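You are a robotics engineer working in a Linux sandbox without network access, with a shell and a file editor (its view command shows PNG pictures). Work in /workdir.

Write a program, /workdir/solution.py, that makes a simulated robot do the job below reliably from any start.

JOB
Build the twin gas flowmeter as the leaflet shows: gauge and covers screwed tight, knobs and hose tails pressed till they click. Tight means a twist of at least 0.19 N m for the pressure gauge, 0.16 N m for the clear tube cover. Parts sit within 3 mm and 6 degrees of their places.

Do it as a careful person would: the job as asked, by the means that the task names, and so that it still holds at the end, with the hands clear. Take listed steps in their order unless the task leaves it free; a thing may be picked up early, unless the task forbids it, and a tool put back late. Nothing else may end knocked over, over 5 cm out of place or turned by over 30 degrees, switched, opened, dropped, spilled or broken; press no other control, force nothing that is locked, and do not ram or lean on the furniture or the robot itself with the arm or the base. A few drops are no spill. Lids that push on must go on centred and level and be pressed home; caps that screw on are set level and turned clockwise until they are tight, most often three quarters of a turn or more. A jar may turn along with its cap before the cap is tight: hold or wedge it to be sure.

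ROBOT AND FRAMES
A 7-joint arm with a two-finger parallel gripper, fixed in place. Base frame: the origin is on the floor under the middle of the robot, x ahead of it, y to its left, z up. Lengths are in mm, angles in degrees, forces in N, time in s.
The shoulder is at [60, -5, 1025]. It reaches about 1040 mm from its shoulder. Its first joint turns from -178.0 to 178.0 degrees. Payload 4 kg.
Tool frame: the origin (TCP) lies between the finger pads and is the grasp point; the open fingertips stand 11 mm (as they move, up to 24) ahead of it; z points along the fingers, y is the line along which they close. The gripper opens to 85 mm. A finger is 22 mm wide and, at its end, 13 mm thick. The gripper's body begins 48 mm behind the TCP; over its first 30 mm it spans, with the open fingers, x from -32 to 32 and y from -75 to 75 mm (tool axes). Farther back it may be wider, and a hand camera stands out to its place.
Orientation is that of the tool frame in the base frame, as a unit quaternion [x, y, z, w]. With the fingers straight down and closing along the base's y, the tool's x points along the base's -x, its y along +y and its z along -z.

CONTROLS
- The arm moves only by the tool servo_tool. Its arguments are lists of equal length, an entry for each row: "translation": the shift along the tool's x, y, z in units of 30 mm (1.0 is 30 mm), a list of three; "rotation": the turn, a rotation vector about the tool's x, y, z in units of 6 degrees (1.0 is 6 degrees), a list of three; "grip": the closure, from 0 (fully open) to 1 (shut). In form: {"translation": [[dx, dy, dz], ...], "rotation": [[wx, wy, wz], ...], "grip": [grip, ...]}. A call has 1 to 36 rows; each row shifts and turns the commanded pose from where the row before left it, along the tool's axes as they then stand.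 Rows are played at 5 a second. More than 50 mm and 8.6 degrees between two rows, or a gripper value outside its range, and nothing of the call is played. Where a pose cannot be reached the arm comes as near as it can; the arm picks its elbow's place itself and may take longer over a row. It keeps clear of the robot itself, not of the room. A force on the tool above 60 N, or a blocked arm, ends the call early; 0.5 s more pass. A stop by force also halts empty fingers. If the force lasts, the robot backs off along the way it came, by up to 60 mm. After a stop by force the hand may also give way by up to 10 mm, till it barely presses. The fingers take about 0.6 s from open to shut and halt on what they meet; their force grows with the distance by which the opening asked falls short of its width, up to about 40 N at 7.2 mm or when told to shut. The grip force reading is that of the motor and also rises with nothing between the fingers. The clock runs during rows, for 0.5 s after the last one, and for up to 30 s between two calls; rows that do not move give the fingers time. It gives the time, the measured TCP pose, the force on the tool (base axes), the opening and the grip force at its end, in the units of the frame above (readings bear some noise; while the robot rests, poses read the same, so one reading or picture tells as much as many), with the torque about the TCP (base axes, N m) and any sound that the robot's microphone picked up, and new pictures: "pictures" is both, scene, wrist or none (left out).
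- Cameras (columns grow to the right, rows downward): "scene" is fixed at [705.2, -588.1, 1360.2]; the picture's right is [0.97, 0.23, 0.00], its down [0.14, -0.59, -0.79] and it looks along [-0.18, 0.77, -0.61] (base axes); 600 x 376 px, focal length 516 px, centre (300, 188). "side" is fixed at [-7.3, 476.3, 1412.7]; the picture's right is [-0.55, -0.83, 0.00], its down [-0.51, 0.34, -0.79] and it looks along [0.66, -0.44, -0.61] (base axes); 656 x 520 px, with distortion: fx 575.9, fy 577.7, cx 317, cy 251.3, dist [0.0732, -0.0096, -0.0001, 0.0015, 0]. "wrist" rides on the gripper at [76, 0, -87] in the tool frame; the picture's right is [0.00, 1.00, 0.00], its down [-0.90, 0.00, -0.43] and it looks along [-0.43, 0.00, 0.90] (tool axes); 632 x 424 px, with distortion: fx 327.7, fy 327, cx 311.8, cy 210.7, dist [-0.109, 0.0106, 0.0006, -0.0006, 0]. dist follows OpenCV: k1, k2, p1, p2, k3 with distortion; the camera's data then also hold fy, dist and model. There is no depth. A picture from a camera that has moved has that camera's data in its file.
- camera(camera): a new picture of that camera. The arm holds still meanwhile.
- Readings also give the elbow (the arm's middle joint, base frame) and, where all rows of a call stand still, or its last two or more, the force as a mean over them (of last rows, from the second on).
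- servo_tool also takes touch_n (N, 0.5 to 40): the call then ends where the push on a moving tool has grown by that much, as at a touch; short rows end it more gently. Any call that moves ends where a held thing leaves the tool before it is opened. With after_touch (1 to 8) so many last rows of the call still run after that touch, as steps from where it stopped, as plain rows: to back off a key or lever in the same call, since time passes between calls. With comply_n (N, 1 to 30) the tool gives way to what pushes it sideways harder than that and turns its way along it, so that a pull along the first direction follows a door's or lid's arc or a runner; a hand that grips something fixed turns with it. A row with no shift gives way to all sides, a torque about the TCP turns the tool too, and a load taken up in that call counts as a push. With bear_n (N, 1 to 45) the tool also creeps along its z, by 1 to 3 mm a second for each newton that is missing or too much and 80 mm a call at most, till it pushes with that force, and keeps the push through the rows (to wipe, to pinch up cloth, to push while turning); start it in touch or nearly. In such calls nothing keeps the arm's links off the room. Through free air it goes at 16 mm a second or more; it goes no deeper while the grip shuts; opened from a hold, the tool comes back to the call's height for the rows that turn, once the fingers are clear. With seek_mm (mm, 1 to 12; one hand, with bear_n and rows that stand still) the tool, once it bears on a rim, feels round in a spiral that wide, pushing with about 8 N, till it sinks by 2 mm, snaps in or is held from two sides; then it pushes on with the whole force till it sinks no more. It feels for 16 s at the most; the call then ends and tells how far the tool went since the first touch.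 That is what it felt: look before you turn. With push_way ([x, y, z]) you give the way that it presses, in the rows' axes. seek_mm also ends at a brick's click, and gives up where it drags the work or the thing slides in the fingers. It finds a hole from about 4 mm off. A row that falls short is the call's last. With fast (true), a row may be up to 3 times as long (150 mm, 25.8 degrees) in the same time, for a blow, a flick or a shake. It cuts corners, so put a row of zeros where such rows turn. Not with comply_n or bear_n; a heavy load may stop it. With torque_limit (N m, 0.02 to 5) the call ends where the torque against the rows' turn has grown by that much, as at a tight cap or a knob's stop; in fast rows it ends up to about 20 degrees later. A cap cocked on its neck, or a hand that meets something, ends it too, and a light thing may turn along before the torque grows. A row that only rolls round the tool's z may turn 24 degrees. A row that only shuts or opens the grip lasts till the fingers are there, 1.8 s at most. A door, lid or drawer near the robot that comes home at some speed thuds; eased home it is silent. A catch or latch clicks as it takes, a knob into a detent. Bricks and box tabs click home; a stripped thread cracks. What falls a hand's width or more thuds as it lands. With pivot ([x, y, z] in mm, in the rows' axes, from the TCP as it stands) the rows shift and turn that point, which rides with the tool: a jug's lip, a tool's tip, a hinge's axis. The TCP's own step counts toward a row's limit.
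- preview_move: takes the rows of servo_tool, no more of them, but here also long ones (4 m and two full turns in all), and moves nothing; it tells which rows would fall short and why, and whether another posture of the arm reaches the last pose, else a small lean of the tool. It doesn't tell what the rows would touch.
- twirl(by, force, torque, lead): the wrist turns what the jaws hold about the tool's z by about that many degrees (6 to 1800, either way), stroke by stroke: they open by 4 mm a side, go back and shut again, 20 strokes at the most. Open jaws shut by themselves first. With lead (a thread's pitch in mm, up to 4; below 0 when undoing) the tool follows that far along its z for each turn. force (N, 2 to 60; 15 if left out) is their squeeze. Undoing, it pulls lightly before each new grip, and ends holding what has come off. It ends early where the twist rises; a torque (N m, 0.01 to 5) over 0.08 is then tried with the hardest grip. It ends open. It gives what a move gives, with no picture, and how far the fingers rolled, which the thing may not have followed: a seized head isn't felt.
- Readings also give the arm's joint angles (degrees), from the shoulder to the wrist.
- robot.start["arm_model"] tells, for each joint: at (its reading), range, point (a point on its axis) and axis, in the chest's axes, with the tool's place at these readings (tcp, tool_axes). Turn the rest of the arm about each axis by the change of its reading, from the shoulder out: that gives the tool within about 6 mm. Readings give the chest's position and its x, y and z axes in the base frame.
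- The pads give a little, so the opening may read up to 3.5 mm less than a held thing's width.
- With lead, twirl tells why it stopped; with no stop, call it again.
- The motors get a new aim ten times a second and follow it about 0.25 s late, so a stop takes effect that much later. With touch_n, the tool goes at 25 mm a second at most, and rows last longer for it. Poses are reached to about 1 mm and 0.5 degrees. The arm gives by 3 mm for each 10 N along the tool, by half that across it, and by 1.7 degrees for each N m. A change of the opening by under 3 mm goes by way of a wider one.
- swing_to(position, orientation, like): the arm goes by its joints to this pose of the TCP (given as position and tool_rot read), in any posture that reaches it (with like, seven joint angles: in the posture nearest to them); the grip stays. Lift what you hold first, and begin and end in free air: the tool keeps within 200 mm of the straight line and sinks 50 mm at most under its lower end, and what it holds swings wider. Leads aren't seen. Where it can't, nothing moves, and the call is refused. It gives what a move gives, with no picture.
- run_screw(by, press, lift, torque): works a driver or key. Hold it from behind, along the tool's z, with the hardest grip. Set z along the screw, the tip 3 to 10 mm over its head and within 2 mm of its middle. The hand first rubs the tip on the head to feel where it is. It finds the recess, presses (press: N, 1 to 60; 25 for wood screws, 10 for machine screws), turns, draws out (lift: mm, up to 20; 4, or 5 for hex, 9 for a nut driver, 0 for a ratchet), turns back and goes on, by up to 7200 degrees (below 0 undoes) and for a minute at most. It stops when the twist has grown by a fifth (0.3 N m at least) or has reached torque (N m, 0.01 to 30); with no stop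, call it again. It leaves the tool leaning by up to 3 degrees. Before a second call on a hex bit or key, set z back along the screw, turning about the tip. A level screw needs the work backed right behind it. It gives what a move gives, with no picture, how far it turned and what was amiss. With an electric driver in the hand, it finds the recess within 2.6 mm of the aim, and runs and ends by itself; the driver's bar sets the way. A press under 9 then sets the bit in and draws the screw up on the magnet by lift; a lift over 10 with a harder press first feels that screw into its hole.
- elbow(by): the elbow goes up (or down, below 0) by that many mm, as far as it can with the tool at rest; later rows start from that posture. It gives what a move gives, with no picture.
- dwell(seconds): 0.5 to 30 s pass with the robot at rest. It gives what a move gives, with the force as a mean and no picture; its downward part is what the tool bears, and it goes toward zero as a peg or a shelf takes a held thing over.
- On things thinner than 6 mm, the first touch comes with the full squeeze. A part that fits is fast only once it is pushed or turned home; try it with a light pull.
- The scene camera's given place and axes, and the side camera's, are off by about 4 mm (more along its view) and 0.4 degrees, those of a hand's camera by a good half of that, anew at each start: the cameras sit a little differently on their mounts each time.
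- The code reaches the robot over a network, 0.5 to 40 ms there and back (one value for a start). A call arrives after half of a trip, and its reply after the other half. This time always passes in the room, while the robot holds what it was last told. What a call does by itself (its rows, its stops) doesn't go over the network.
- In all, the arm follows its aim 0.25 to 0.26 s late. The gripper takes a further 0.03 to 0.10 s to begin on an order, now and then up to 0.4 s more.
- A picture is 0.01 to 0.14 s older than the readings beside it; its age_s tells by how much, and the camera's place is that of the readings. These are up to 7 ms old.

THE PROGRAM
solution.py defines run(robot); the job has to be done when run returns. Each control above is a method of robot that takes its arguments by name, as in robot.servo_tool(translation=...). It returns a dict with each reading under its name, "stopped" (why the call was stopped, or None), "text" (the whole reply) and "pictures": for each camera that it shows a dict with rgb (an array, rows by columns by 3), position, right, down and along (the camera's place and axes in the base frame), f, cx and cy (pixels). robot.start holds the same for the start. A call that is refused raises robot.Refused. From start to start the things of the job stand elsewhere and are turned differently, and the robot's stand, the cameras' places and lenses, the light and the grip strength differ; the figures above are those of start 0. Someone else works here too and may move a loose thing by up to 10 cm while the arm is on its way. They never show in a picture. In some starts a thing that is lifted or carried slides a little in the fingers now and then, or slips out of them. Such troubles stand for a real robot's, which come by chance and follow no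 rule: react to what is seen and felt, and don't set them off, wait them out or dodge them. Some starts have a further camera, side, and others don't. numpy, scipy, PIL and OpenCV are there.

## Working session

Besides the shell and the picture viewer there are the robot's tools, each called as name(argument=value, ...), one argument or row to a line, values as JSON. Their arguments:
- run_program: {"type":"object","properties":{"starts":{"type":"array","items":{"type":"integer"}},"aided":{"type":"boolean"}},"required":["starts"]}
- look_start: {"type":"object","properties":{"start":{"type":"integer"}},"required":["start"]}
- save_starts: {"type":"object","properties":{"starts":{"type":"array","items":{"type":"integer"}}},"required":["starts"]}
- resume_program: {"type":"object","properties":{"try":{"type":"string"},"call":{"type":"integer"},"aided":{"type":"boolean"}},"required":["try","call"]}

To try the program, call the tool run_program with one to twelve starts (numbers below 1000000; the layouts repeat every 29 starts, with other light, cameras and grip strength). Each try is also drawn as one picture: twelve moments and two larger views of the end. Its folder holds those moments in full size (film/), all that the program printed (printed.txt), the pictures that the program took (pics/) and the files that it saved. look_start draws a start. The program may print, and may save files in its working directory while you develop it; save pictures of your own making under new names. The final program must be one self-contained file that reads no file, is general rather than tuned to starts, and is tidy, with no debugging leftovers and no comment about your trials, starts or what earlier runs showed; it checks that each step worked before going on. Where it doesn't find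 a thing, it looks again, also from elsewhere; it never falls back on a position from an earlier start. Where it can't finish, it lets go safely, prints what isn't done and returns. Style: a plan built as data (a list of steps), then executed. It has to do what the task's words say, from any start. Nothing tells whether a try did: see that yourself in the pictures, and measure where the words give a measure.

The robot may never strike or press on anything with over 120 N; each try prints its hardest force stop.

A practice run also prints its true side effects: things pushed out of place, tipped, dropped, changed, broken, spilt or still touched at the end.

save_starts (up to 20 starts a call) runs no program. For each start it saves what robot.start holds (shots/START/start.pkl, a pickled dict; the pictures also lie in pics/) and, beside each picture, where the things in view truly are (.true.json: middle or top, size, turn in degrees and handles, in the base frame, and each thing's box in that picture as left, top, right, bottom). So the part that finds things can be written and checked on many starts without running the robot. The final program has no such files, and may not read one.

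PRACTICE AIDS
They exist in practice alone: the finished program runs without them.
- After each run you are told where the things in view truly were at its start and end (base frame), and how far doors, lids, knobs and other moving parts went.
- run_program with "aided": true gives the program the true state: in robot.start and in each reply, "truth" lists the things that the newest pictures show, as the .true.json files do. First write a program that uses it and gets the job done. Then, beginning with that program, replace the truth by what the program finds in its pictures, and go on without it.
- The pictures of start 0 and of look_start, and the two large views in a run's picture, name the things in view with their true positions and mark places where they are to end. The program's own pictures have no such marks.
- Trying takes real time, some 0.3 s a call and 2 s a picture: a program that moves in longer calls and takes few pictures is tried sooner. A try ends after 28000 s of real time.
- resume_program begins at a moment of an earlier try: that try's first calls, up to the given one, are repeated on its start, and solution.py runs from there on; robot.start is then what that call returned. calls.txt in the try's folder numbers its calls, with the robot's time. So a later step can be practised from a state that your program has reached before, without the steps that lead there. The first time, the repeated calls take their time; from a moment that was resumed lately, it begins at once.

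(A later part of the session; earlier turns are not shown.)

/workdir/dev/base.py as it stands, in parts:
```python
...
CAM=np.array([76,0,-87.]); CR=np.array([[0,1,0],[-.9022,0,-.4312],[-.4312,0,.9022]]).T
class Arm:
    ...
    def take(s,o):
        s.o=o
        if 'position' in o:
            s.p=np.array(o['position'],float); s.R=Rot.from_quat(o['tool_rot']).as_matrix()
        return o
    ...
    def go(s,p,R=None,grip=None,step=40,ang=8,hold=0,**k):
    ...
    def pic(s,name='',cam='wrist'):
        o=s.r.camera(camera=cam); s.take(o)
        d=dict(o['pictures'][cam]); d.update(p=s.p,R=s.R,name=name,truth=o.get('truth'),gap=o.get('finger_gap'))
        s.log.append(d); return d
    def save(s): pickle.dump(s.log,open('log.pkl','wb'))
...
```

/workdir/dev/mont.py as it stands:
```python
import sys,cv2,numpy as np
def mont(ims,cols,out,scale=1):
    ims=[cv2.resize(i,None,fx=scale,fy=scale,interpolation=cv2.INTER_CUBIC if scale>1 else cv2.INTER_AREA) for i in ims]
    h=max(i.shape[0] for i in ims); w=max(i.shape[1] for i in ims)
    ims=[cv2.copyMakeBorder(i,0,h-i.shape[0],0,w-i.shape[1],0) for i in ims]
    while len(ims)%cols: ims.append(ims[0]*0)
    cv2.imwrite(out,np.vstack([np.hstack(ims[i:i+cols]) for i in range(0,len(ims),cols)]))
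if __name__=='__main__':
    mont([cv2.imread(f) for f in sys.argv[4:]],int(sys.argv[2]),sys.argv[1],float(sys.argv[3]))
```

View /workdir/v/a.png

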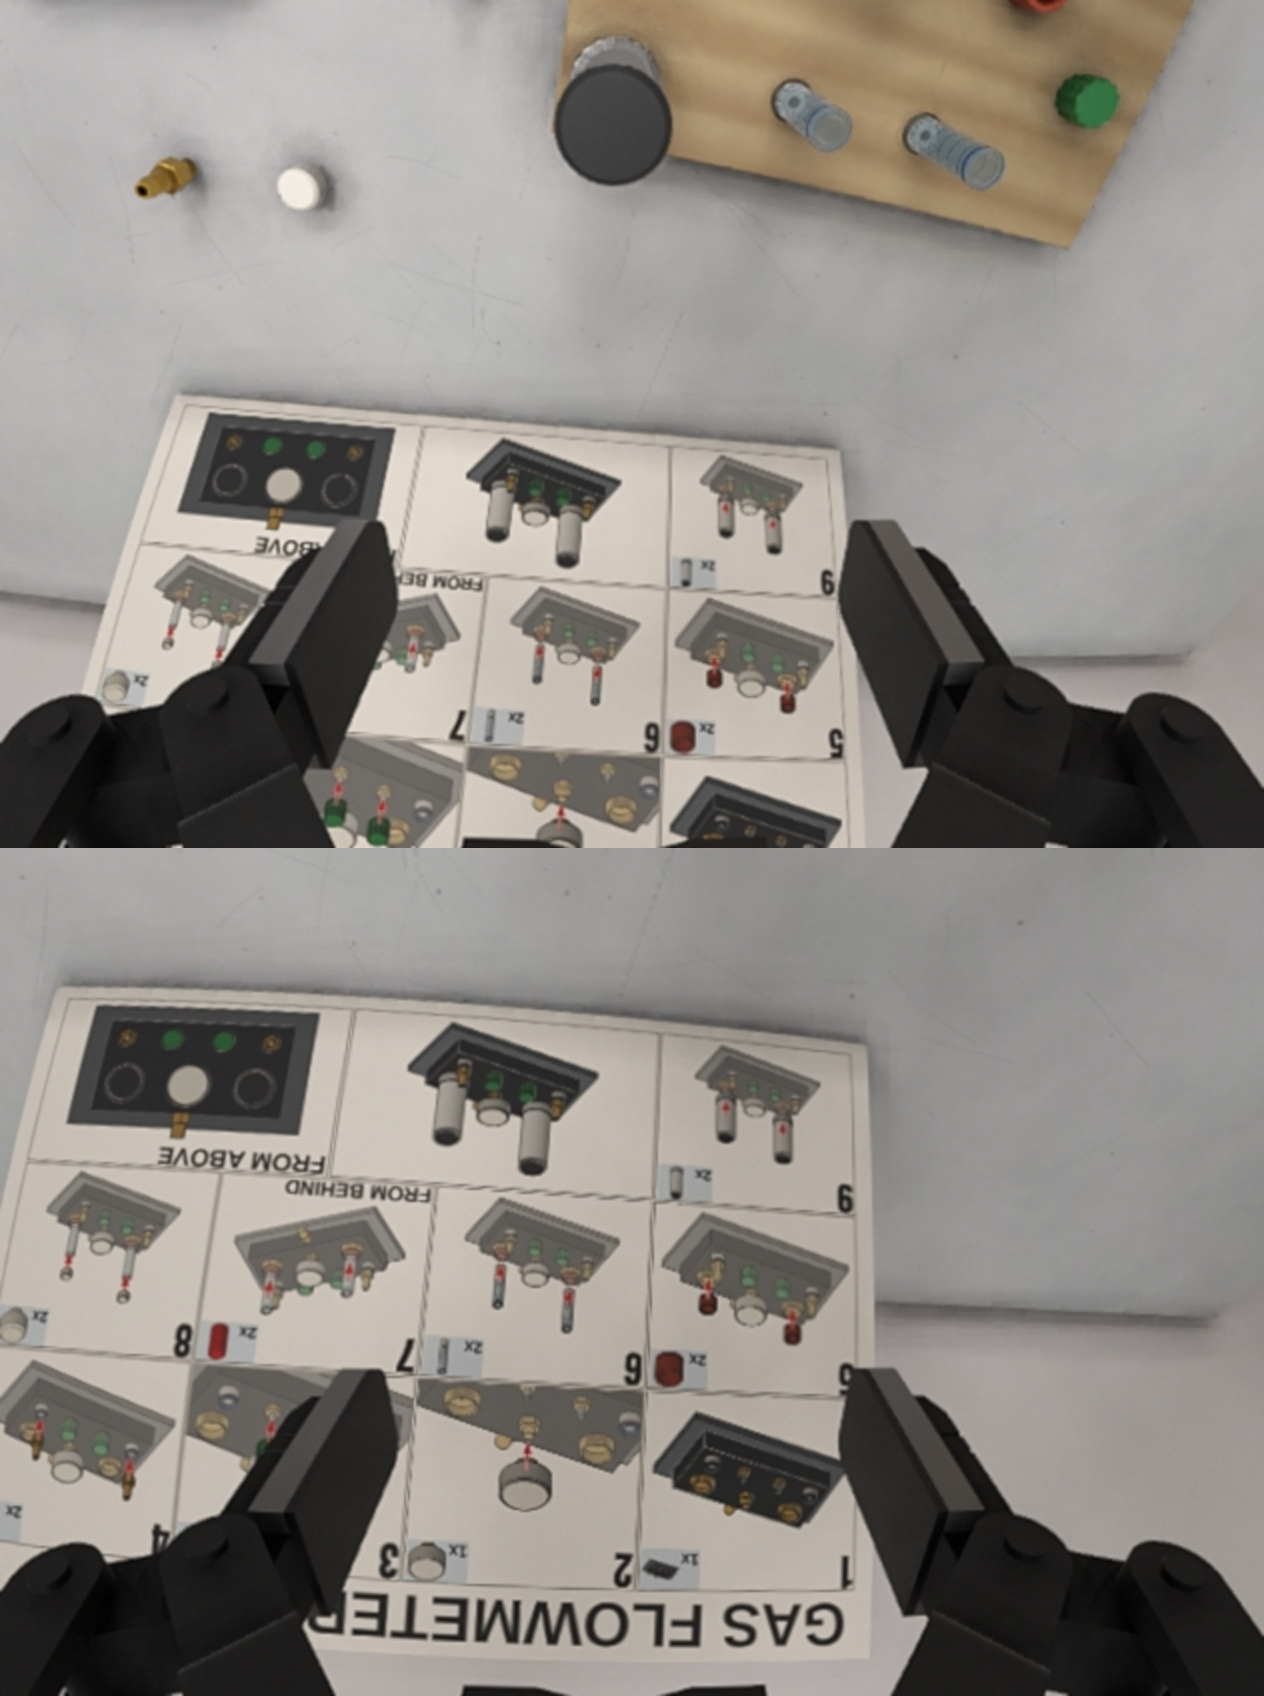

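View /workdir/v/b.png

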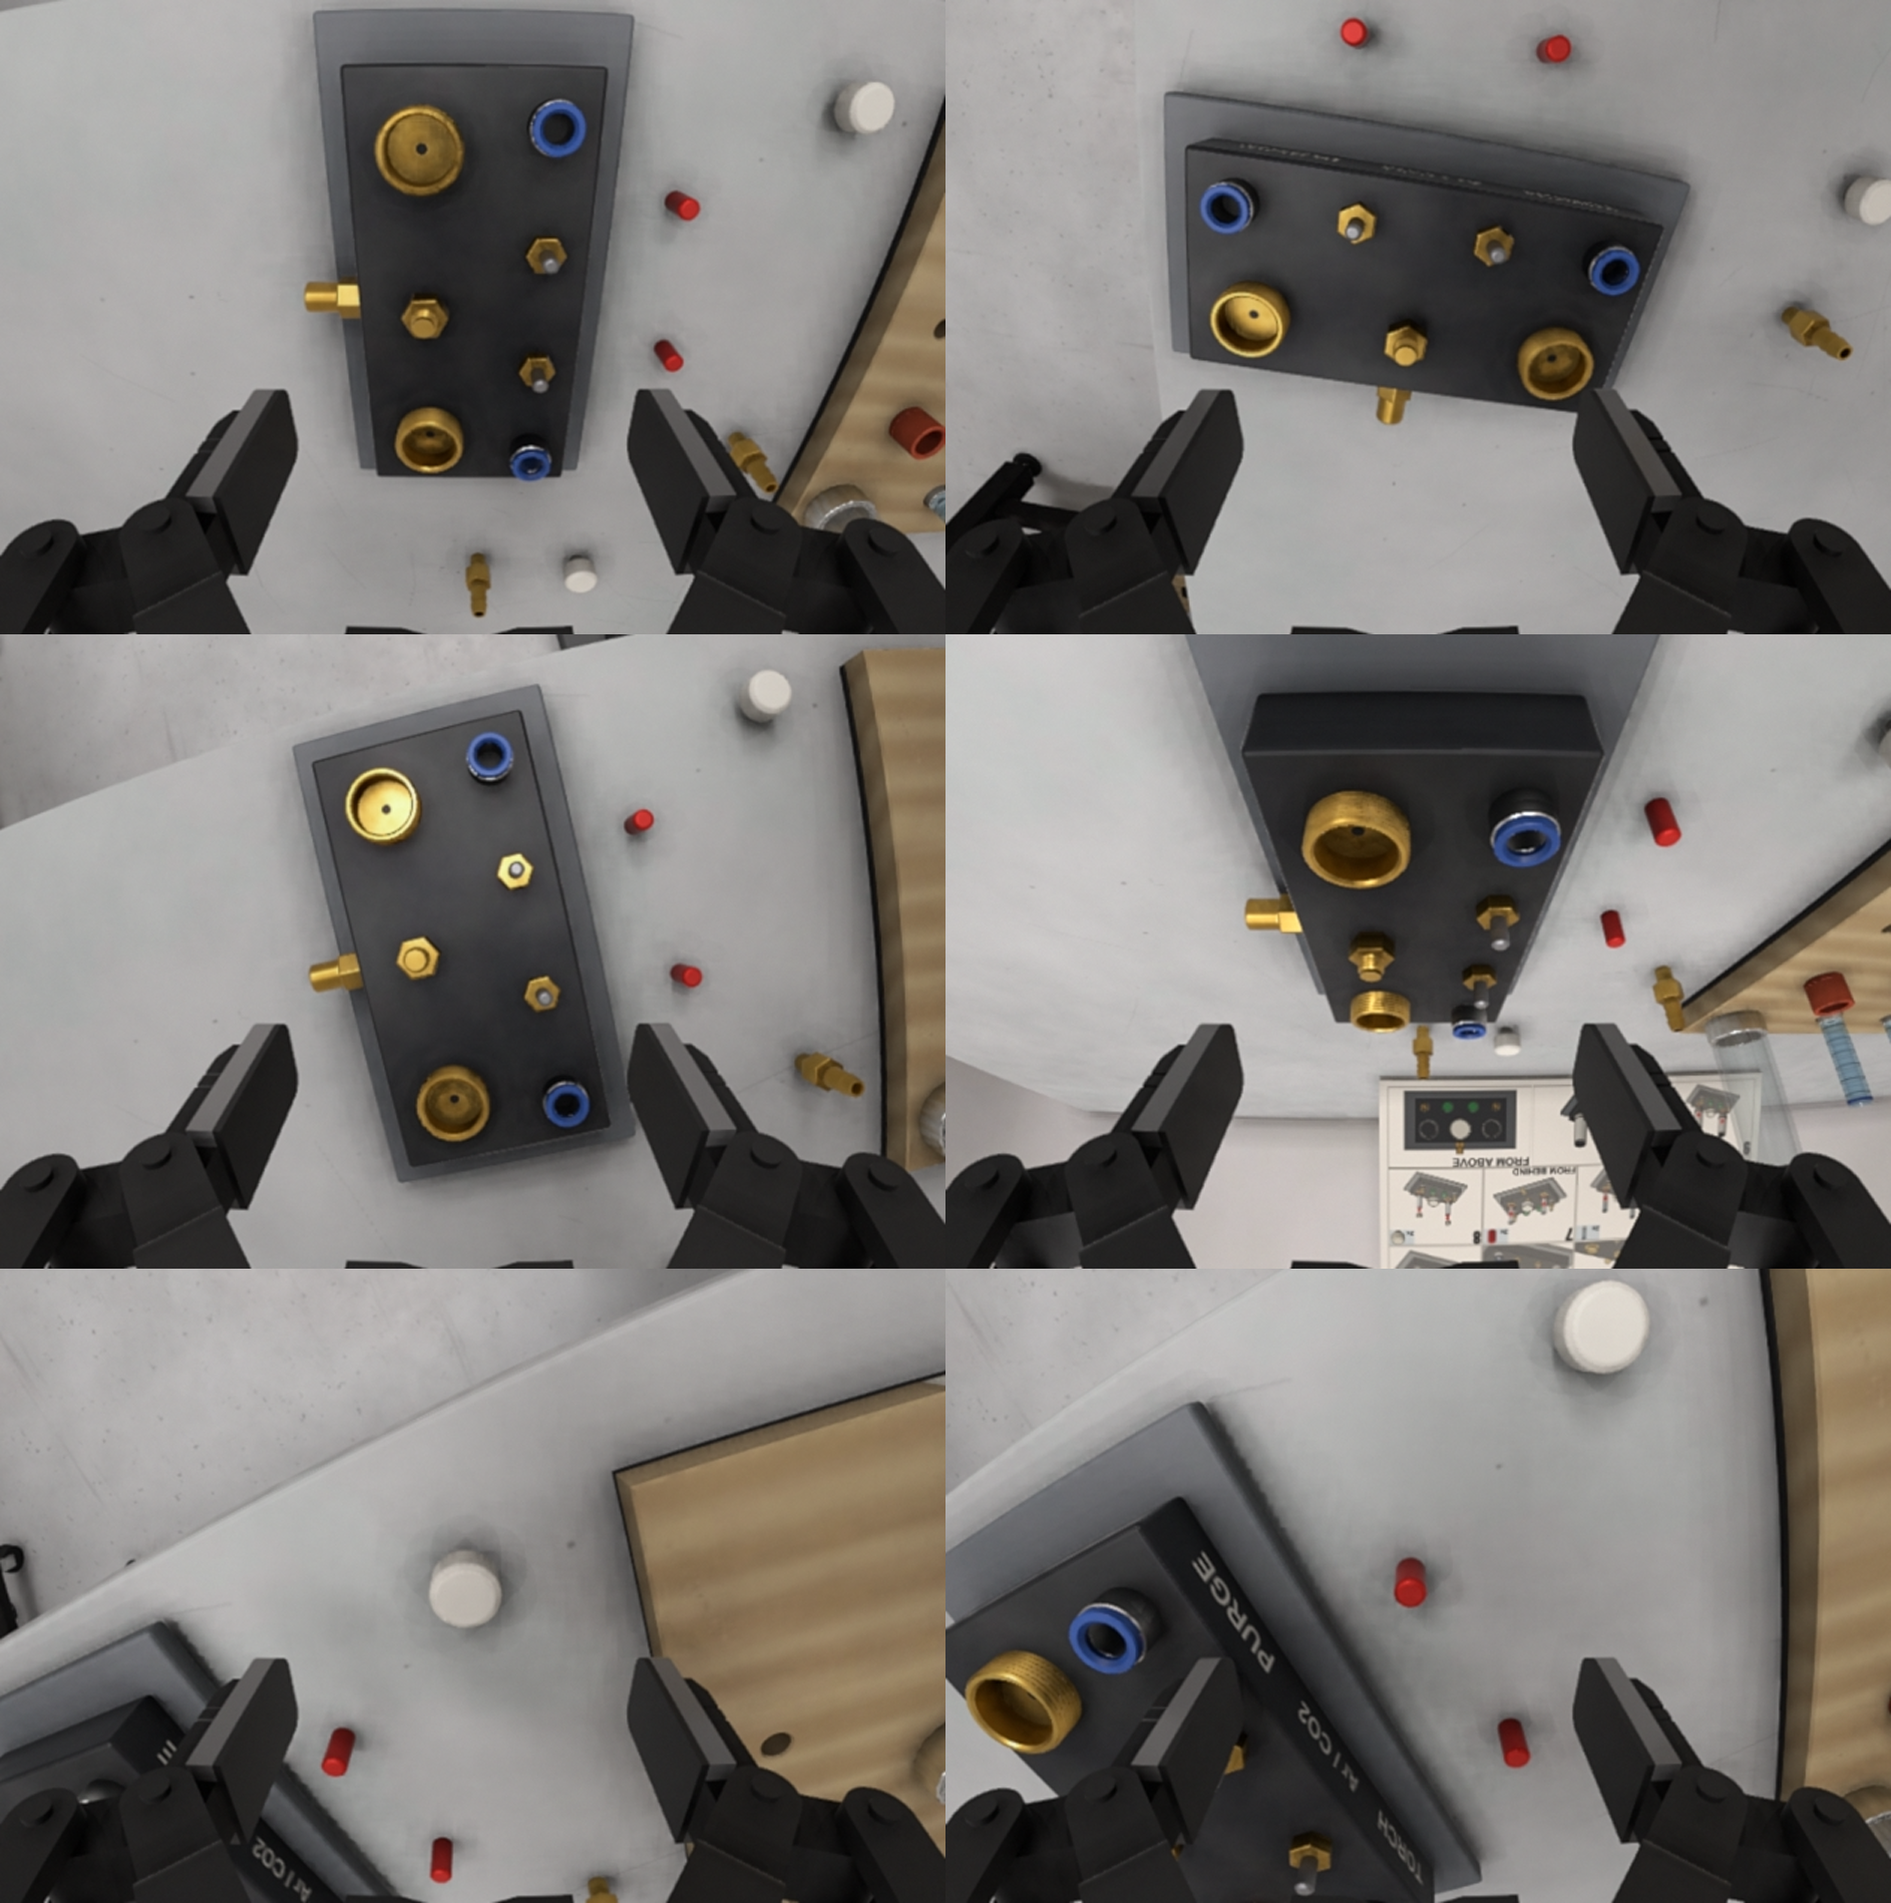

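```bash
cd /workdir; cat >> dev/base.py <<'E'
def pose(az,tilt):
    """camera on the side az, fingers leaning towards az by tilt"""
    return Rot.from_euler('z',az,degrees=True).as_matrix()@Rot.from_euler('y',-tilt,degrees=True).as_matrix()@np.diag([1.,-1,-1])
def lookat(target,az,tilt,dist,up=0):
    R=pose(az,tilt); d=R@CR@np.array([0,-np.tan(np.radians(up)),1]); d/=np.linalg.norm(d)
    return np.array(target,float)-dist*d-R@CAM,R
def things(o):
    T=o['truth']; return T['things'] if isinstance(T,dict) else T
np.set_printoptions(suppress=True,linewidth=200)
E
cat > solution.py <<'E'
import sys; sys.path.insert(0,'/workdir/dev')
from base import *
def run(robot):
    a=Arm(robot); T=things(robot.start)
    b=[t for t in T if t['name']=='gas block'][0]; c=np.array(b['centre'])
    R=pose(0,15)
    o=a.take(robot.swing_to(position=[560,50,1050],orientation=Rot.from_matrix(R).as_quat().tolist(),like=[0,30,0,70,0,70,0])); print(o['text'])
    for i in range(3): o=a.take(robot.dwell(seconds=0.5)); print(o['position'],o['tool_rot'])
    a.go([600,0,950],R)
    for i in range(4): o=a.take(robot.dwell(seconds=0.5)); print(o['position'],o['tool_rot'])
    for i in range(3): a.go([600,0,950],R,hold=2)
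    for i in range(4): a.go([600+.3*i,0,950],R,hold=2)
    print(robot.preview_move(translation=[[0,0,10]],rotation=[[0,0,0]],grip=[0]))
    for az,tilt,dist in ((0,20,200),(44,20,200),(90,10,200),(135,0,200),(-46,20,200),(-90,10,200),(-136,0,200),(-46,45,190),(0,55,190),(44,50,190),(0,25,300),(0,25,400)):
        p,R=lookat(c+[0,0,15],az,tilt,dist,5); a.go(p,R,hold=4); d=a.pic('block')
        print(R.T@(d['position']-a.p), d['age_s'])
    a.go([650,0,950],pose(0,20))
    for tilt,grip in ((0,1),(0,.75),(0,.5),(0,0),(45,.75),(25,.75)):
        R=pose(-20,tilt); a.go([730,-200,900],R,grip=grip,hold=3) if tilt==0 and grip==1 and 0 else None
        a.go([570,70,900] ,R,grip=grip,hold=3); a.pic('fingers')
        if tilt==0 and grip>0 or tilt:
            a.go([570,70,780],R,hold=2); o=a.go([570,70,750],R,touch_n=4,step=3); print('touch',tilt,grip,o['text'])
            o=a.take(robot.dwell(seconds=0.5)); print(o['position'],o['contact_force'])
            a.go([570,70,900],R,hold=3)
    a.save()
E
```

```text
(no output)
```

run_program(
  starts=[0],
  aided=true,
)

```text
start 0: the program ran to its end; ended at 96 s after 74 calls; force stops 0; side effects: none; picture: runs/005_start0/film.png
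truly, at the start (base frame, mm): gas block middle [676.0, -46.0, 768.0], turned -136.0 degrees; rubber seal cup middle [559.0, 185.0, 769.0], turned -60.0 degrees; scale tube middle [524.0, 318.0, 784.0], turned -51.0 degrees; red float middle [583.0, -3.0, 749.0], turned -136.0 degrees; white tube stopper middle [501.0, 17.0, 750.0], turned 44.0 degrees; rubber seal cup middle [456.0, 288.0, 769.0], turned 7.0 degrees; scale tube middle [565.0, 268.0, 784.0], turned -51.0 degrees; red float middle [632.0, 54.0, 749.0], turned 154.0 degrees; white tube stopper middle [767.0, 148.0, 750.0], turned 28.0 degrees; pressure gauge middle [399.0, 175.0, 776.0], turned -51.0 degrees; clear tube cover middle [496.0, 224.0, 811.0], turned -4.0 degrees; green valve knob middle [456.0, 348.0, 769.0], turned 176.0 degrees; brass hose tail middle [637.0, 136.0, 760.0], turned 123.0 degrees; clear tube cover middle [620.0, 213.0, 811.0], turned -9.0 degrees; green valve knob middle [377.0, 253.0, 769.0], turned 146.0 degrees; brass hose tail middle [811.0, 98.0, 760.0], turned -95.0 degrees
truly, at the end (base frame, mm): gas block middle [676.0, -46.0, 768.0], turned -136.0 degrees; rubber seal cup middle [559.0, 185.0, 769.0], turned -60.0 degrees; scale tube middle [524.0, 318.0, 784.0], turned -51.0 degrees; red float middle [583.0, -3.0, 749.0], turned -136.0 degrees; white tube stopper middle [501.0, 17.0, 750.0], turned 44.0 degrees; rubber seal cup middle [456.0, 288.0, 769.0], turned 7.0 degrees; scale tube middle [565.0, 268.0, 784.0], turned -51.0 degrees; red float middle [632.0, 54.0, 749.0], turned 154.0 degrees; white tube stopper middle [767.0, 148.0, 750.0], turned 28.0 degrees; pressure gauge middle [399.0, 175.0, 776.0], turned -51.0 degrees; clear tube cover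 middle [496.0, 224.0, 811.0], turned -4.0 degrees; green valve knob middle [456.0, 348.0, 769.0], turned 176.0 degrees; brass hose tail middle [637.0, 136.0, 760.0], turned 123.0 degrees; clear tube cover middle [620.0, 213.0, 811.0], turned -9.0 degrees; green valve knob middle [377.0, 253.0, 769.0], turned 146.0 degrees; brass hose tail middle [811.0, 98.0, 760.0], turned -95.0 degrees
.1 -0.1 -0.7] [-0.1  -0.14  0.01] F [0.0, 0.4, -0.2] None t 83.0 q [8.0, 50.7, -23.8, 127.0, 124.4, 56.0, -160.1]
go [570.  70. 750.] err [ 0.6  0.1 14.8] [-0.1  -0.14  0.01] F [-0.2, 0.1, 0.8] stopped in row 7: the force on the tool changed by as much as was asked; the commanded pose now lies on the row's line, as far along as the tool got t 85.0 q [8.0, 53.3, -23.7, 126.7, 126.1, 57.6, -161.7]
touch 45 0.75 t: 85.0
position: [570.6, 70.1, 764.8]
tool_rot: [0.909, -0.16, 0.378, 0.067]
contact_force: [-0.2, 0.1, 0.8]
ft_torque: [-0.06, -0.01, -0.02]
finger_gap: 21.2
gripper_force: 0.1
joint angles: [8.0, 53.3, -23.7, 126.7, 126.1, 57.6, -161.7]
elbow: [391.9, 42.3, 1277.4]
joints allow a turn about the tool's z of: [60.0, -360.0]
chest position: [-0.1, -0.0, 1024.9]
chest axes: [[1.0, 0.0, 0.0], [0.0, 1.0, 0.0], [0.0, 0.0, 1.0]]
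stopped in row 7: the force on the tool changed by as much as was asked; the commanded pose now lies on the row's line, as far along as the tool got
[570.6, 70.1, 764.8] [-0.1, -0.1, -0.8]
go [570.  70. 900.] err [ 0.2 -0.9 -0.7] [0.38 0.18 0.2 ] F [0.7, 0.5, 0.0] None t 87.9 q [5.1, 30.3, -26.5, 124.7, 102.7, 43.3, -136.2]
go [570.  70. 900.] err [0.2 0.7 0.7] [-0.05 -0.1  -0.07] F [-0.4, -0.5, 0.6] None t 90.0 q [-10.7, 31.6, -39.0, 108.4, 60.0, 41.8, -86.0]
go [570.  70. 780.] err [-0.6 -0.7  0.9] [-0.17  0.17  0.14] F [-0.4, -0.1, 0.0] None t 91.7 q [-1.4, 43.6, -25.7, 114.2, 86.2, 31.3, -113.6]
go [570.  70. 750.] err [-0.1  0.1 16.4] [-0.08  0.16  0.27] F [0.0, 0.1, 0.6] stopped in row 7: the force on the tool changed by as much as was asked; the commanded pose now lies on the row's line, as far along as the tool got t 93.5 q [-0.5, 45.4, -24.5, 114.3, 89.8, 30.8, -117.3]
touch 25 0.75 t: 93.5
position: [569.9, 70.1, 766.4]
tool_rot: [0.962, -0.167, 0.212, 0.038]
contact_force: [0.0, 0.1, 0.6]
ft_torque: [0.02, 0.04, 0.05]
finger_gap: 21.2
gripper_force: 0.1
joint angles: [-0.5, 45.4, -24.5, 114.3, 89.8, 30.8, -117.3]
elbow: [358.8, -8.8, 1324.7]
joints allow a turn about the tool's z of: [210.0, -290.0]
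chest position: [-0.1, -0.0, 1024.9]
chest axes: [[1.0, 0.0, 0.0], [0.0, 1.0, 0.0], [0.0, 0.0, 1.0]]
stopped in row 7: the force on the tool changed by as much as was asked; the commanded pose now lies on the row's line, as far along as the tool got
[570.2, 70.1, 766.4] [-0.7, 0.3, 0.4]
go [570.  70. 900.] err [ 0.6 -0.1 -0.9] [-0.14 -0.08 -0.2 ] F [-0.4, 0.7, 0.9] None t 96.5 q [-10.0, 31.5, -37.8, 108.4, 59.6, 41.3, -85.8]
```

```bash
cd /workdir; grep -v -E "^(chest|elbow|joint a|tool_rot|gripper_f|ft_t|stopped in|t:)" runs/005_start0/printed.txt | cut -c1-220 | head -90; python3 - <<'E'
import sys,pickle; sys.path.insert(0,'dev')
from mont import *
L=pickle.load(open('runs/005_start0/log.pkl','rb'))
mont([d['rgb'][...,::-1] for d in L],4,'v/a.png',.75)
E
```

```text
position: [560.1, 50.3, 1049.9]
contact_force: [-0.2, 0.1, -0.1]
finger_gap: 85.0
[560.1, 50.3, 1050.1] [0.992, -0.002, 0.13, 0.0]
[560.1, 50.2, 1050.0] [0.992, -0.002, 0.13, 0.0]
[560.1, 50.2, 1050.0] [0.992, -0.002, 0.13, 0.0]
go [600.   0. 950.] err [-0.1 -1.4 -0.4] [ 0.13 -0.06 -0.1 ] F [0.5, 0.7, 0.7] None t 12.7 q [-10.1, 27.2, -14.3, 92.7, 9.6, 46.1, -7.8]
[599.9, -1.5, 949.7] [0.991, 0.004, 0.131, -0.001]
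[599.9, -1.5, 949.7] [0.991, 0.004, 0.131, -0.001]
[599.9, -1.5, 949.7] [0.991, 0.004, 0.131, -0.001]
[599.9, -1.5, 949.7] [0.991, 0.004, 0.131, -0.001]
go [600.   0. 950.] err [0.7 0.2 0.6] [ 0.13  0.05 -0.1 ] F [-0.2, 0.3, -0.4] None t 17.8 q [-9.8, 27.2, -14.3, 92.5, 9.6, 46.4, -8.0]
go [600.   0. 950.] err [0.7 0.1 0.6] [ 0.13  0.05 -0.1 ] F [-0.2, 0.3, -0.5] None t 18.9 q [-9.8, 27.2, -14.3, 92.5, 9.6, 46.4, -7.9]
go [600.   0. 950.] err [-1.1  0.6 -0.2] [-0.34 -0.06 -0.04] F [0.5, -1.0, -0.2] None t 20.0 q [-9.3, 26.9, -14.0, 93.1, 10.2, 45.9, -8.5]
go [600.   0. 950.] err [ 0.3 -0.  -0.5] [ 0.13 -0.06 -0.1 ] F [0.0, -0.6, 0.3] None t 21.2 q [-9.8, 27.2, -14.3, 92.7, 9.6, 46.1, -8.0]
go [600.3   0.  950. ] err [ 0.  -0.  -0.5] [ 0.13 -0.06 -0.1 ] F [-0.9, 0.1, 0.6] None t 22.3 q [-9.8, 27.2, -14.3, 92.7, 9.6, 46.1, -8.0]
go [600.6   0.  950. ] err [-0.2 -0.4 -0.1] [-0.14 -0.06  0.21] F [-0.1, -0.6, 0.1] None t 23.4 q [-9.7, 27.1, -14.2, 92.7, 9.9, 46.1, -7.9]
go [600.9   0.  950. ] err [0.4 0.9 0.7] [-0.14 -0.06  0.21] F [0.3, 0.6, 0.6] None t 24.5 q [-9.5, 27.2, -14.2, 92.5, 10.0, 46.4, -8.0]
{'stopped': None, 'text': 'every row is in reach', 'every row is in reach': '', 'truth': [{'name': 'gas block', 'centre': [676.0, -46.0, 768.0], 'size': [220.0, 129.0, 56.0], 'yaw': -136.0, 'tilt': 0, 'foot_top_z': [740.
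go [636.2 -46.  875.2] err [-1.84 -0.5  -0.64] [ 0.15  0.3  -0.21] F [-0.4, -0.1, -0.2] None t 26.4 q [-14.2, 35.0, -12.8, 96.7, 11.3, 29.7, -4.1]
[ 75.22615883  -0.8        -86.80619233] 0.025
go [647.4 -73.6 875.2] err [0.5  0.62 1.26] [ 0.13 -0.09  0.17] F [-0.3, 0.5, 0.3] None t 29.0 q [-37.1, 46.7, -38.2, 83.0, 14.4, 46.0, 46.8]
[ 75.48438429  -1.63856249 -86.92504151] 0.023
go [676.  -69.1 880.7] err [ 0.1  -0.06 -0.85] [-0.35 -0.05 -0.33] F [0.0, 0.1, 0.4] None t 31.5 q [-27.6, 58.3, -43.6, 56.1, 27.1, 76.1, 83.7]
[ 77.10815916  -0.9        -86.01710173] 0.025
go [680.1 -50.1 883.3] err [ 0.69 -0.39  0.92] [ 0.11 -0.04  0.44] F [-0.2, -0.4, -1.1] None t 34.1 q [-22.9, 58.6, -48.6, 56.7, 40.6, 79.2, 118.6]
[ 76.93321779  -0.42426407 -86.8       ] 0.043
go [648.4 -17.4 875.2] err [ 17.72 -18.5    4.36] [ 12.4  -12.22 -99.7 ] F [0.7, 0.3, 1.2] None t 37.5 q [-21.8, 78.7, -96.7, 59.6, 92.5, 110.2, 175.4]
[  5.01277742  58.78490724 -99.27238661] 0.042
go [676.  -22.9 880.7] err [ -9.9  -13.14  -1.05] [ -2.9   -9.73 -56.89] F [0.2, -0.8, -0.5] None t 38.2 q [-21.8, 78.6, -96.6, 59.5, 92.4, 110.2, 175.4]
[ 35.91465443  62.5        -90.23434821] 0.017
go [680.2 -42.  883.3] err [-13.98   4.76  -4.78] [-12.41   0.32 -11.97] F [-0.1, -0.7, -0.5] None t 39.0 q [-21.8, 79.9, -99.0, 59.7, 94.7, 111.6, 175.5]
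[ 58.36564407  29.53289001 -95.2       ] 0.035
go [626.8   5.  840.7] err [ 38.84 -43.28  38.  ] [ 40.22 -15.1  -93.99] F [0.0, -0.1, 0.1] None t 39.7 q [-21.9, 79.8, -99.0, 59.8, 94.7, 111.7, 175.5]
[ 46.4138131   58.43510991 -88.07789668] 0.03
go [596.2 -46.  827.5] err [68.02  7.4  51.09] [  61.6     5.99 -132.58] F [-0.6, 0.1, 0.8] None t 40.5 q [-22.2, 79.3, -97.8, 60.2, 93.4, 110.9, 175.3]
[  41.97091694   19.5        -105.68676422] 0.015
go [621.6 -98.5 834.3] err [ 0.21  0.24 -0.6 ] [-0.31 -0.32  0.26] F [0.1, -0.5, -0.3] None t 46.2 q [-73.1, 87.3, -85.8, 100.1, 66.9, 38.6, 28.4]
[ 75.50046674  -1.87947708 -86.75227426] 0.029
go [620.6 -46.  971.1] err [ 0.41 -0.3  -1.13] [0.11 0.04 0.02] F [0.3, 0.0, -0.2] None t 49.0 q [-43.5, 35.4, -58.9, 96.8, 46.7, 44.7, -32.2]
[ 74.9216448   -0.9        -87.31773669] 0.024
go [ 612.8  -46.  1070.8] err [ 0.88 -0.1   1.78] [0.11 0.04 0.02] F [-0.2, -0.3, 1.0] None t 51.0 q [-47.6, 30.1, -66.6, 85.6, 37.2, 59.1, -23.0]
[ 74.92775193  -0.9        -87.09421331] 0.044
go [650.   0. 950.] err [0.1 0.4 0.2] [-0.13 -0.04  0.09] F [-0.3, 0.9, -0.3] None t 52.5 q [-31.6, 41.2, -55.5, 87.6, 47.6, 53.1, -35.5]
go [570.  70. 900.] err [ 0.6 -0.2 -0.5] [ 0.07 -0.25 -0.04] F [0.7, -0.1, 0.1] None t 54.4 q [-19.1, 44.8, -48.9, 83.9, 35.2, 67.1, -55.2]
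go [570.  70. 780.] err [-3.  -1.2 -0.4] [ 0.04  0.23 -0.15] F [-0.7, 0.9, 0.6] None t 56.0 q [-16.7, 54.2, -42.9, 90.8, 43.6, 53.2, -61.9]
go [570.  70. 750.] err [ 0.   0.7 14.1] [-0.09  0.13 -0.15] F [0.5, -0.1, 1.5] stopped in row 7: the force on the tool changed by as much as was asked; the commanded pose now lies on the row's line, as far along as the 
touch 0 1 t: 57.9
position: [570.0, 70.7, 764.1]
contact_force: [0.5, -0.1, 1.5]
finger_gap: 0.2
joints allow a turn about the tool's z of: [190.0, -250.0]
[570.0, 70.7, 764.1] [-0.1, 0.0, 0.3]
go [570.  70. 900.] err [-1.2 -1.6 -0.3] [-0.09  0.13 -0.15] F [0.3, -0.2, -0.1] None t 60.8 q [-19.0, 44.6, -48.4, 83.9, 34.7, 67.3, -54.8]
go [570.  70. 900.] err [ 0.8  0.6 -0.5] [-0.09  0.13  0.42] F [0.4, 0.1, 0.0] None t 62.1 q [-18.6, 44.9, -48.4, 83.4, 34.8, 67.6, -54.5]
go [570.  70. 780.] err [-0.1  0.7  0.2] [-0.02 -0.11 -0.15] F [-0.5, -0.1, 1.3] None t 63.7 q [-16.3, 54.2, -42.8, 90.4, 43.6, 53.2, -61.9]
go [570.  70. 750.] err [-0.2  1.2 14.1] [ 0.    0.   -0.04] F [-0.1, 0.4, 1.0] stopped in row 8: the force on the tool changed by as much as was asked; the commanded pose now lies on the row's line, as far along as the 
touch 0 0.75 t: 65.8
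position: [569.8, 71.2, 764.1]
contact_force: [-0.1, 0.4, 1.0]
finger_gap: 20.8
joints allow a turn about the tool's z of: [190.0, -250.0]
[570.1, 71.2, 764.1] [-0.6, -0.2, -0.2]
go [570.  70. 900.] err [ 0.4 -2.1 -0.2] [ 0.36  0.05 -0.04] F [-0.3, -0.2, 0.0] None t 68.8 q [-19.5, 44.9, -49.0, 83.7, 34.8, 67.4, -54.6]
go [570.  70. 900.] err [0.2 0.4 0.3] [-0.11  0.02 -0.04] F [0.0, -0.1, -0.6] None t 70.1 q [-18.9, 44.7, -48.7, 83.7, 35.0, 67.5, -55.2]
go [570.  70. 780.] err [ 0.  -0.4 -2.5] [-0.11  0.02 -0.04] F [0.2, -0.2, -0.3] None t 71.9 q [-16.2, 54.4, -42.4, 90.4, 43.5, 52.9, -61.6]
go [570.  70. 750.] err [-1.4  0.3 12.2] [-0.11  0.02 -0.04] F [-1.3, -0.4, 1.3] stopped in row 9: the force on the tool changed by as much as was asked; the commanded pose now lies on the row's line, as far along as the
touch 0 0.5 t: 74.1
position: [568.6, 70.3, 762.2]
contact_force: [-1.3, -0.4, 1.3]
finger_gap: 42.8
joints allow a turn about the tool's z of: [190.0, -250.0]
[569.8, 70.9, 762.1] [0.7, -0.1, -0.5]
go [570.  70. 900.] err [-0.5 -0.4  0.6] [ 0.41 -0.31 -0.04] F [0.4, -0.1, -0.2] None t 77.0 q [-19.2, 44.3, -48.3, 84.2, 34.3, 66.6, -54.5]
go [570.  70. 900.] err [-0.1  0.1 -1. ] [-0.07  0.25 -0.04] F [-0.7, 0.8, 0.1] None t 78.4 q [-18.4, 44.7, -47.9, 83.6, 34.4, 67.4, -54.7]
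go [570.  70. 900.] err [-0.6  0.   0.5] [-0.1  -0.14  0.01] F [0.6, -0.8, -0.9] None t 81.2 q [7.0, 29.9, -24.5, 124.9, 102.6, 43.0, -136.8]
go [570.  70. 780.] err [ 0.1 -0.1 -0.7] [-0.1  -0.14  0.01] F [0.0, 0.4, -0.2] None t 83.0 q [8.0, 50.7, -23.8, 127.0, 124.4, 56.0, -160.1]
go [570.  70. 750.] err [ 0.6  0.1 14.8] [-0.1  -0.14  0.01] F [-0.2, 0.1, 0.8] stopped in row 7: the force on the tool changed by as much as was asked; the commanded pose now lies on the row's line, as far along as the 
touch 45 0.75 t: 85.0
position: [570.6, 70.1, 764.8]
contact_force: [-0.2, 0.1, 0.8]
finger_gap: 21.2
joints allow a turn about the tool's z of: [60.0, -360.0]
[570.6, 70.1, 764.8] [-0.1, -0.1, -0.8]
go [570.  70. 900.] err [ 0.2 -0.9 -0.7] [0.38 0.18 0.2 ] F [0.7, 0.5, 0.0] None t 87.9 q [5.1, 30.3, -26.5, 124.7, 102.7, 43.3, -136.2]
go [570.  70. 900.] err [0.2 0.7 0.7] [-0.05 -0.1  -0.07] F [-0.4, -0.5, 0.6] None t 90.0 q [-10.7, 31.6, -39.0, 108.4, 60.0, 41.8, -86.0]
go [570.  70. 780.] err [-0.6 -0.7  0.9] [-0.17  0.17  0.14] F [-0.4, -0.1, 0.0] None t 91.7 q [-1.4, 43.6, -25.7, 114.2, 86.2, 31.3, -113.6]
go [570.  70. 750.] err [-0.1  0.1 16.4] [-0.08  0.16  0.27] F [0.0, 0.1, 0.6] stopped in row 7: the force on the tool changed by as much as was asked; the commanded pose now lies on the row's line, as far along as the t
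touch 25 0.75 t: 93.5
position: [569.9, 70.1, 766.4]
```

View /workdir/v/a.png

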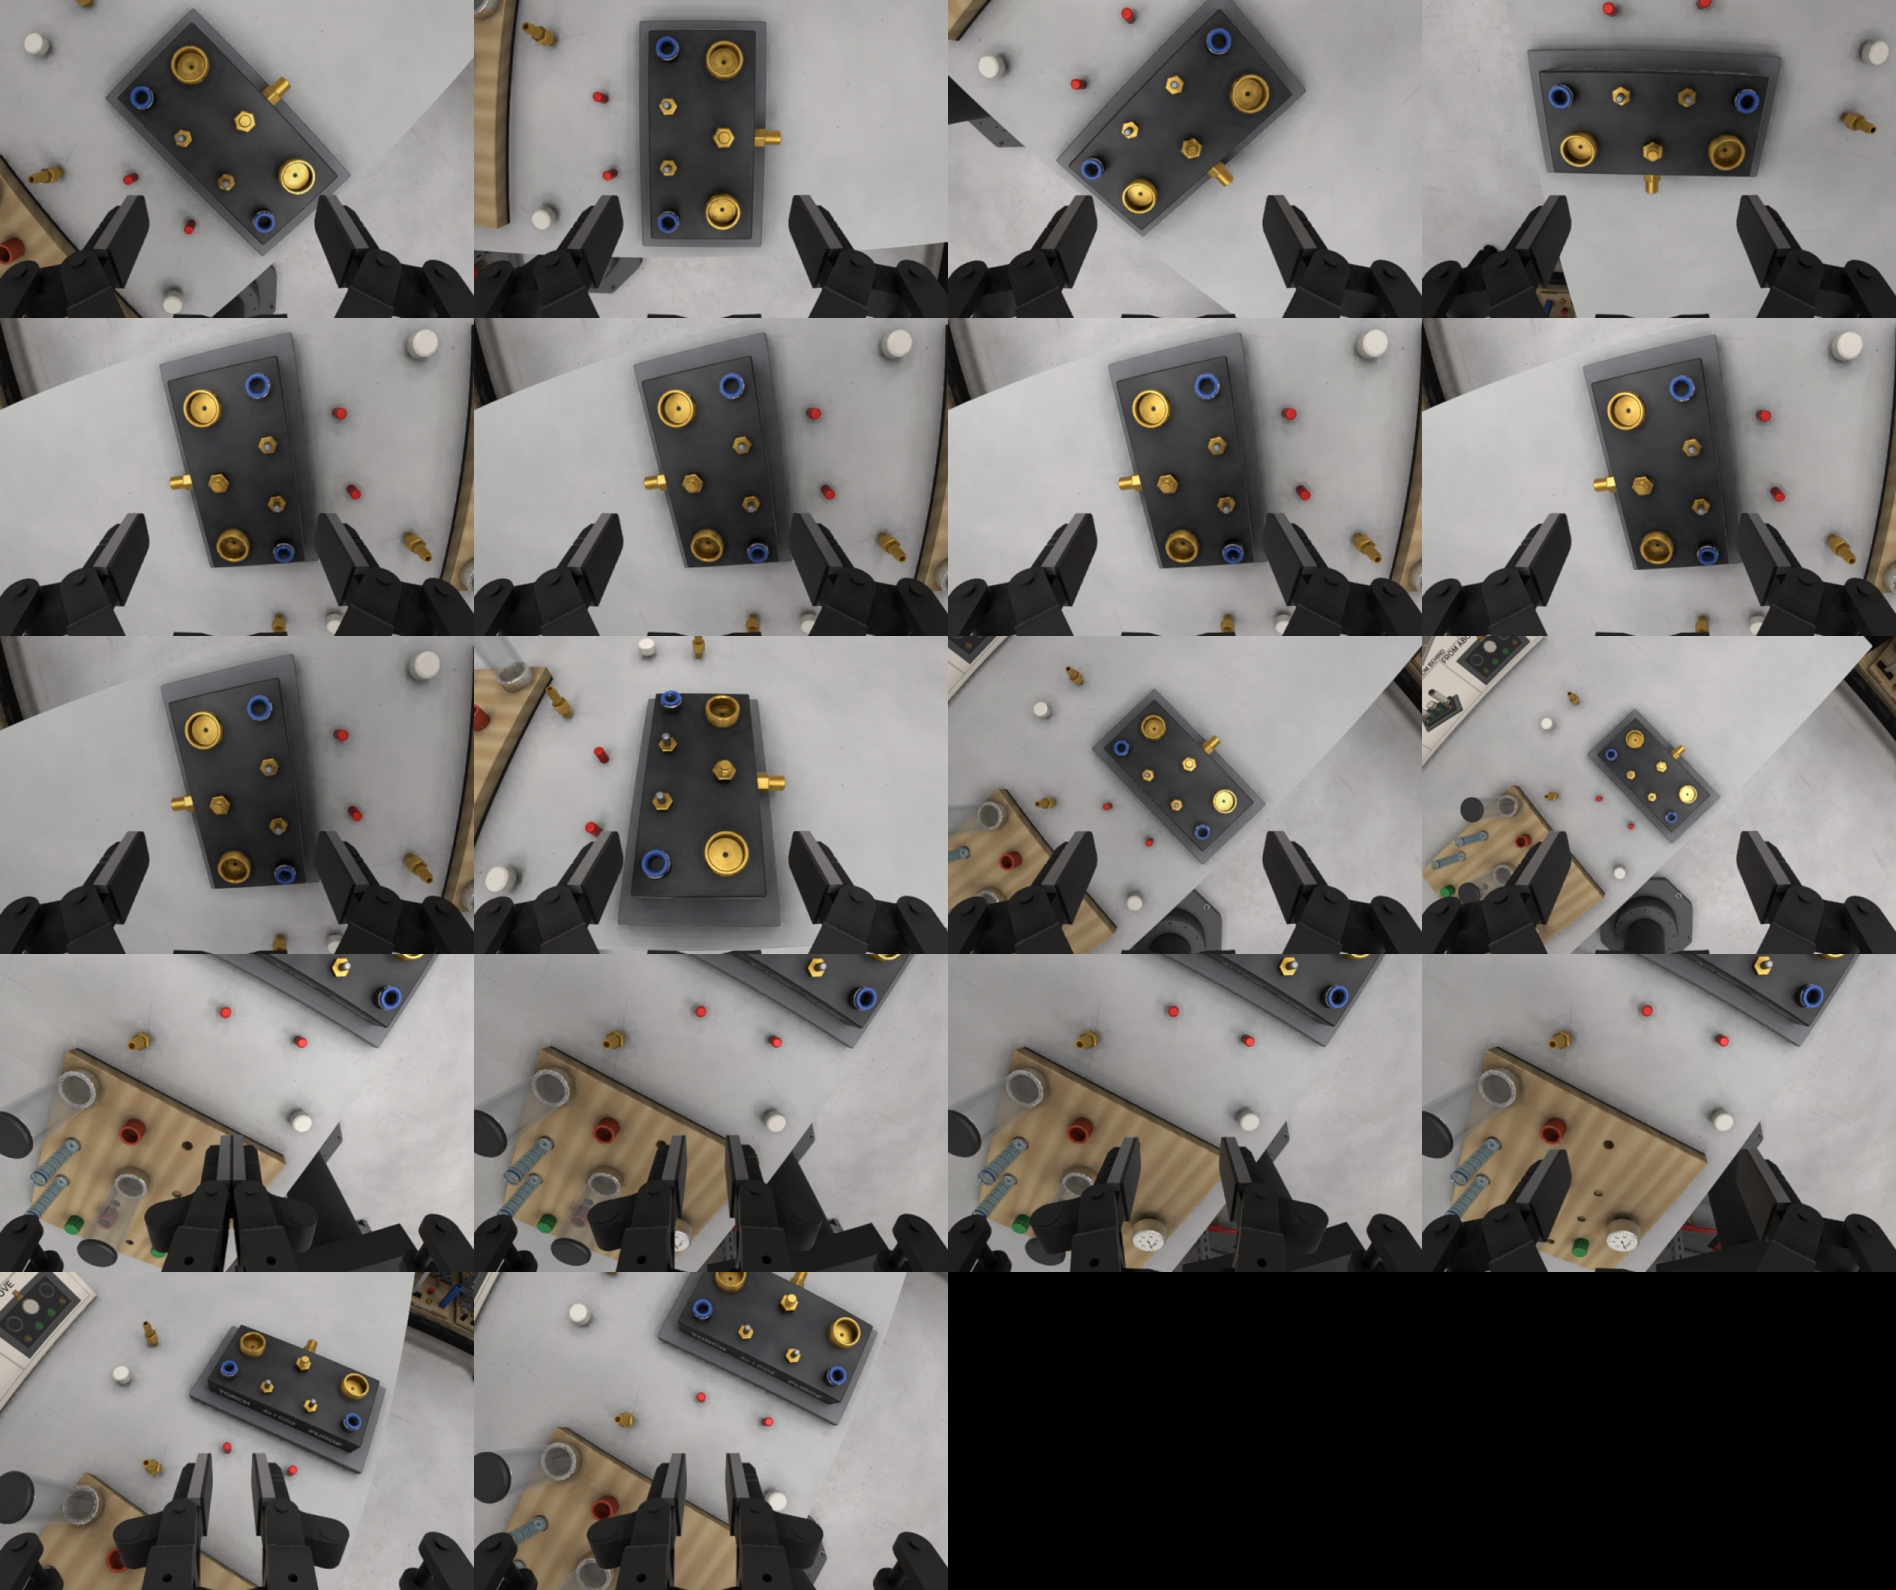

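```bash
cd /workdir; python3 - <<'E'
import sys,pickle; sys.path.insert(0,'dev')
from base import *
L=pickle.load(open('runs/005_start0/log.pkl','rb'))
for d in L:
    C=np.array([d['right'],d['down'],d['along']]).T
    R=C@CR.T
    print((d['R'].T@(d['position']-d['p'])).round(2),(R.T@(d['position']-d['p'])).round(2),np.degrees(Rot.from_matrix(d['R'].T@R).as_rotvec()).round(2))
for s in range(0,29,3):
    st=pickle.load(open(f'shots/{s}/start.pkl','rb')); d=st['pictures']['wrist']
    C=np.array([d['right'],d['down'],d['along']]).T; R=pose(180,0)
    print(s,(R.T@(d['position']-st['position'])).round(2),np.degrees(Rot.from_matrix(R.T@C@CR.T).as_rotvec()).round(2),d['f'],d['fy'],d['cx'],d['cy'],d['dist'],st['arm_model']['point'][1],st['arm_model']['range'][6])
    m=st['arm_model'];P=np.array(m['point']); print('   ',np.linalg.norm(P[3]-P[1]).round(1),np.linalg.norm(P[5]-P[3]).round(1),np.linalg.norm(P[5]-m['tcp']).round(1), (np.array(m['tcp'])+st['chest position']-st['position']).round(1))
E
```

```text
[ 74.76  -1.23 -87.2 ] [ 74.9   -1.28 -87.06] [ 0.07  0.1  -0.04]
[ 75.73  -1.57 -86.72] [ 75.81  -1.46 -86.64] [-0.03  0.06 -0.05]
[ 76.57  -1.16 -86.49] [ 76.83  -1.01 -86.25] [-0.05  0.18 -0.05]
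[ 77.     0.33 -86.74] [ 77.12   0.44 -86.62] [-0.12  0.09  0.05]
[ 76.08   1.3  -86.87] [ 76.08   1.34 -86.86] [ 0.02  0.   -0.05]
[ 75.99   1.31 -86.96] [ 76.02   1.26 -86.91] [-0.05  0.02  0.1 ]
[ 75.81   1.46 -87.13] [ 75.66   1.6  -87.25] [-0.05 -0.1  -0.05]
[ 75.84   1.56 -87.02] [ 75.84   1.51 -87.  ] [-0.07  0.01  0.11]
[ 75.88   1.49 -86.9 ] [ 75.93   1.45 -86.86] [-0.04  0.03  0.08]
[ 75.54  -1.07 -86.73] [ 75.77  -1.22 -86.52] [0.02 0.16 0.09]
[ 74.86  -1.1  -87.37] [ 75.06  -1.11 -87.19] [ 0.03  0.13 -0.03]
[ 74.86  -1.1  -87.15] [ 75.05  -1.06 -86.98] [ 0.01  0.12 -0.05]
[ 74.36  -0.62 -86.63] [ 74.42  -0.72 -86.56] [ 0.07  0.05 -0.  ]
[ 74.58  -0.7  -86.62] [ 74.67  -0.93 -86.53] [ 0.16  0.06 -0.  ]
[ 74.36  -0.32 -86.87] [ 74.52  -0.46 -86.73] [ 0.13  0.11 -0.05]
[ 74.5   -0.97 -86.67] [ 74.69  -0.97 -86.49] [ 0.06  0.13 -0.08]
[ 74.99  -0.59 -87.96] [ 75.06  -0.92 -87.9 ] [0.15 0.05 0.07]
[ 74.57  -0.74 -87.53] [ 74.71  -0.9  -87.4 ] [0.01 0.1  0.11]
0 [ 76.8   0.8 -86.6] [-0.07 -0.   -0.02] 327.7 327.0 311.8 210.7 [-0.109   0.0106  0.0006 -0.0006  0.    ] [60.1, -5.4, 0.0] [-175.0, 175.0]
    420.7 314.4 309.5 [-0.2 -0.1  0. ]
3 [ 76.1  -1.3 -86.9] [ 0.05 -0.01  0.09] 327.7 327.0 311.8 210.7 [-0.109   0.0106  0.0006 -0.0006  0.    ] [57.2, -4.6, 0.0] [-175.0, 175.0]
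    420.8 314.5 309.5 [ 0.2 -0.4  0.1]
6 [ 75.7  -1.7 -86.9] [-0.03  0.02 -0.01] 327.7 327.0 311.8 210.7 [-0.109   0.0106  0.0006 -0.0006  0.    ] [63.3, -4.3, 0.0] [-175.0, 175.0]
    420.8 314.4 309.5 [-0.2  0.   0.1]
9 [ 74.6   0.5 -86.8] [-0.04  0.03  0.  ] 327.7 327.0 311.8 210.7 [-0.109   0.0106  0.0006 -0.0006  0.    ] [64.5, 3.0, 0.0] [-175.0, 175.0]
    420.9 314.4 309.5 [-0.2  0.   0.1]
12 [ 76.6  -0.  -86.9] [-0.03  0.13 -0.02] 327.7 327.0 311.8 210.7 [-0.109   0.0106  0.0006 -0.0006  0.    ] [60.2, -5.4, 0.0] [-175.0, 175.0]
    420.8 314.4 309.5 [-0.1 -0.1  0. ]
15 [ 74.8   1.1 -86.9] [ 0.04 -0.04 -0.09] 327.7 327.0 311.8 210.7 [-0.109   0.0106  0.0006 -0.0006  0.    ] [64.6, 2.8, 0.0] [-175.0, 175.0]
    420.8 314.4 309.5 [-0.3  0.1 -0.2]
18 [ 74.5  -0.5 -86.9] [0.02 0.03 0.04] 327.7 327.0 311.8 210.7 [-0.109   0.0106  0.0006 -0.0006  0.    ] [57.7, -4.9, 0.0] [-175.0, 175.0]
    420.8 314.4 309.5 [ 0.5 -0.1 -0.1]
21 [ 76.6  -1.2 -86.9] [ 0.06  0.1  -0.06] 327.7 327.0 311.8 210.7 [-0.109   0.0106  0.0006 -0.0006  0.    ] [59.8, -5.4, 0.0] [-175.0, 175.0]
    420.7 314.5 309.5 [ 0.2 -0.2 -0.1]
24 [ 76.3  -0.9 -86.6] [0.05 0.06 0.01] 327.7 327.0 311.8 210.7 [-0.109   0.0106  0.0006 -0.0006  0.    ] [57.5, -4.8, 0.0] [-175.0, 175.0]
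    420.8 314.4 309.5 [ 0.3  0.  -0.1]
27 [ 76.1  -0.7 -86.9] [ 0.06  0.09 -0.01] 327.7 327.0 311.8 210.7 [-0.109   0.0106  0.0006 -0.0006  0.    ] [63.8, -3.8, 0.0] [-175.0, 175.0]
    420.7 314.4 309.5 [-0.1  0.1  0. ]
```

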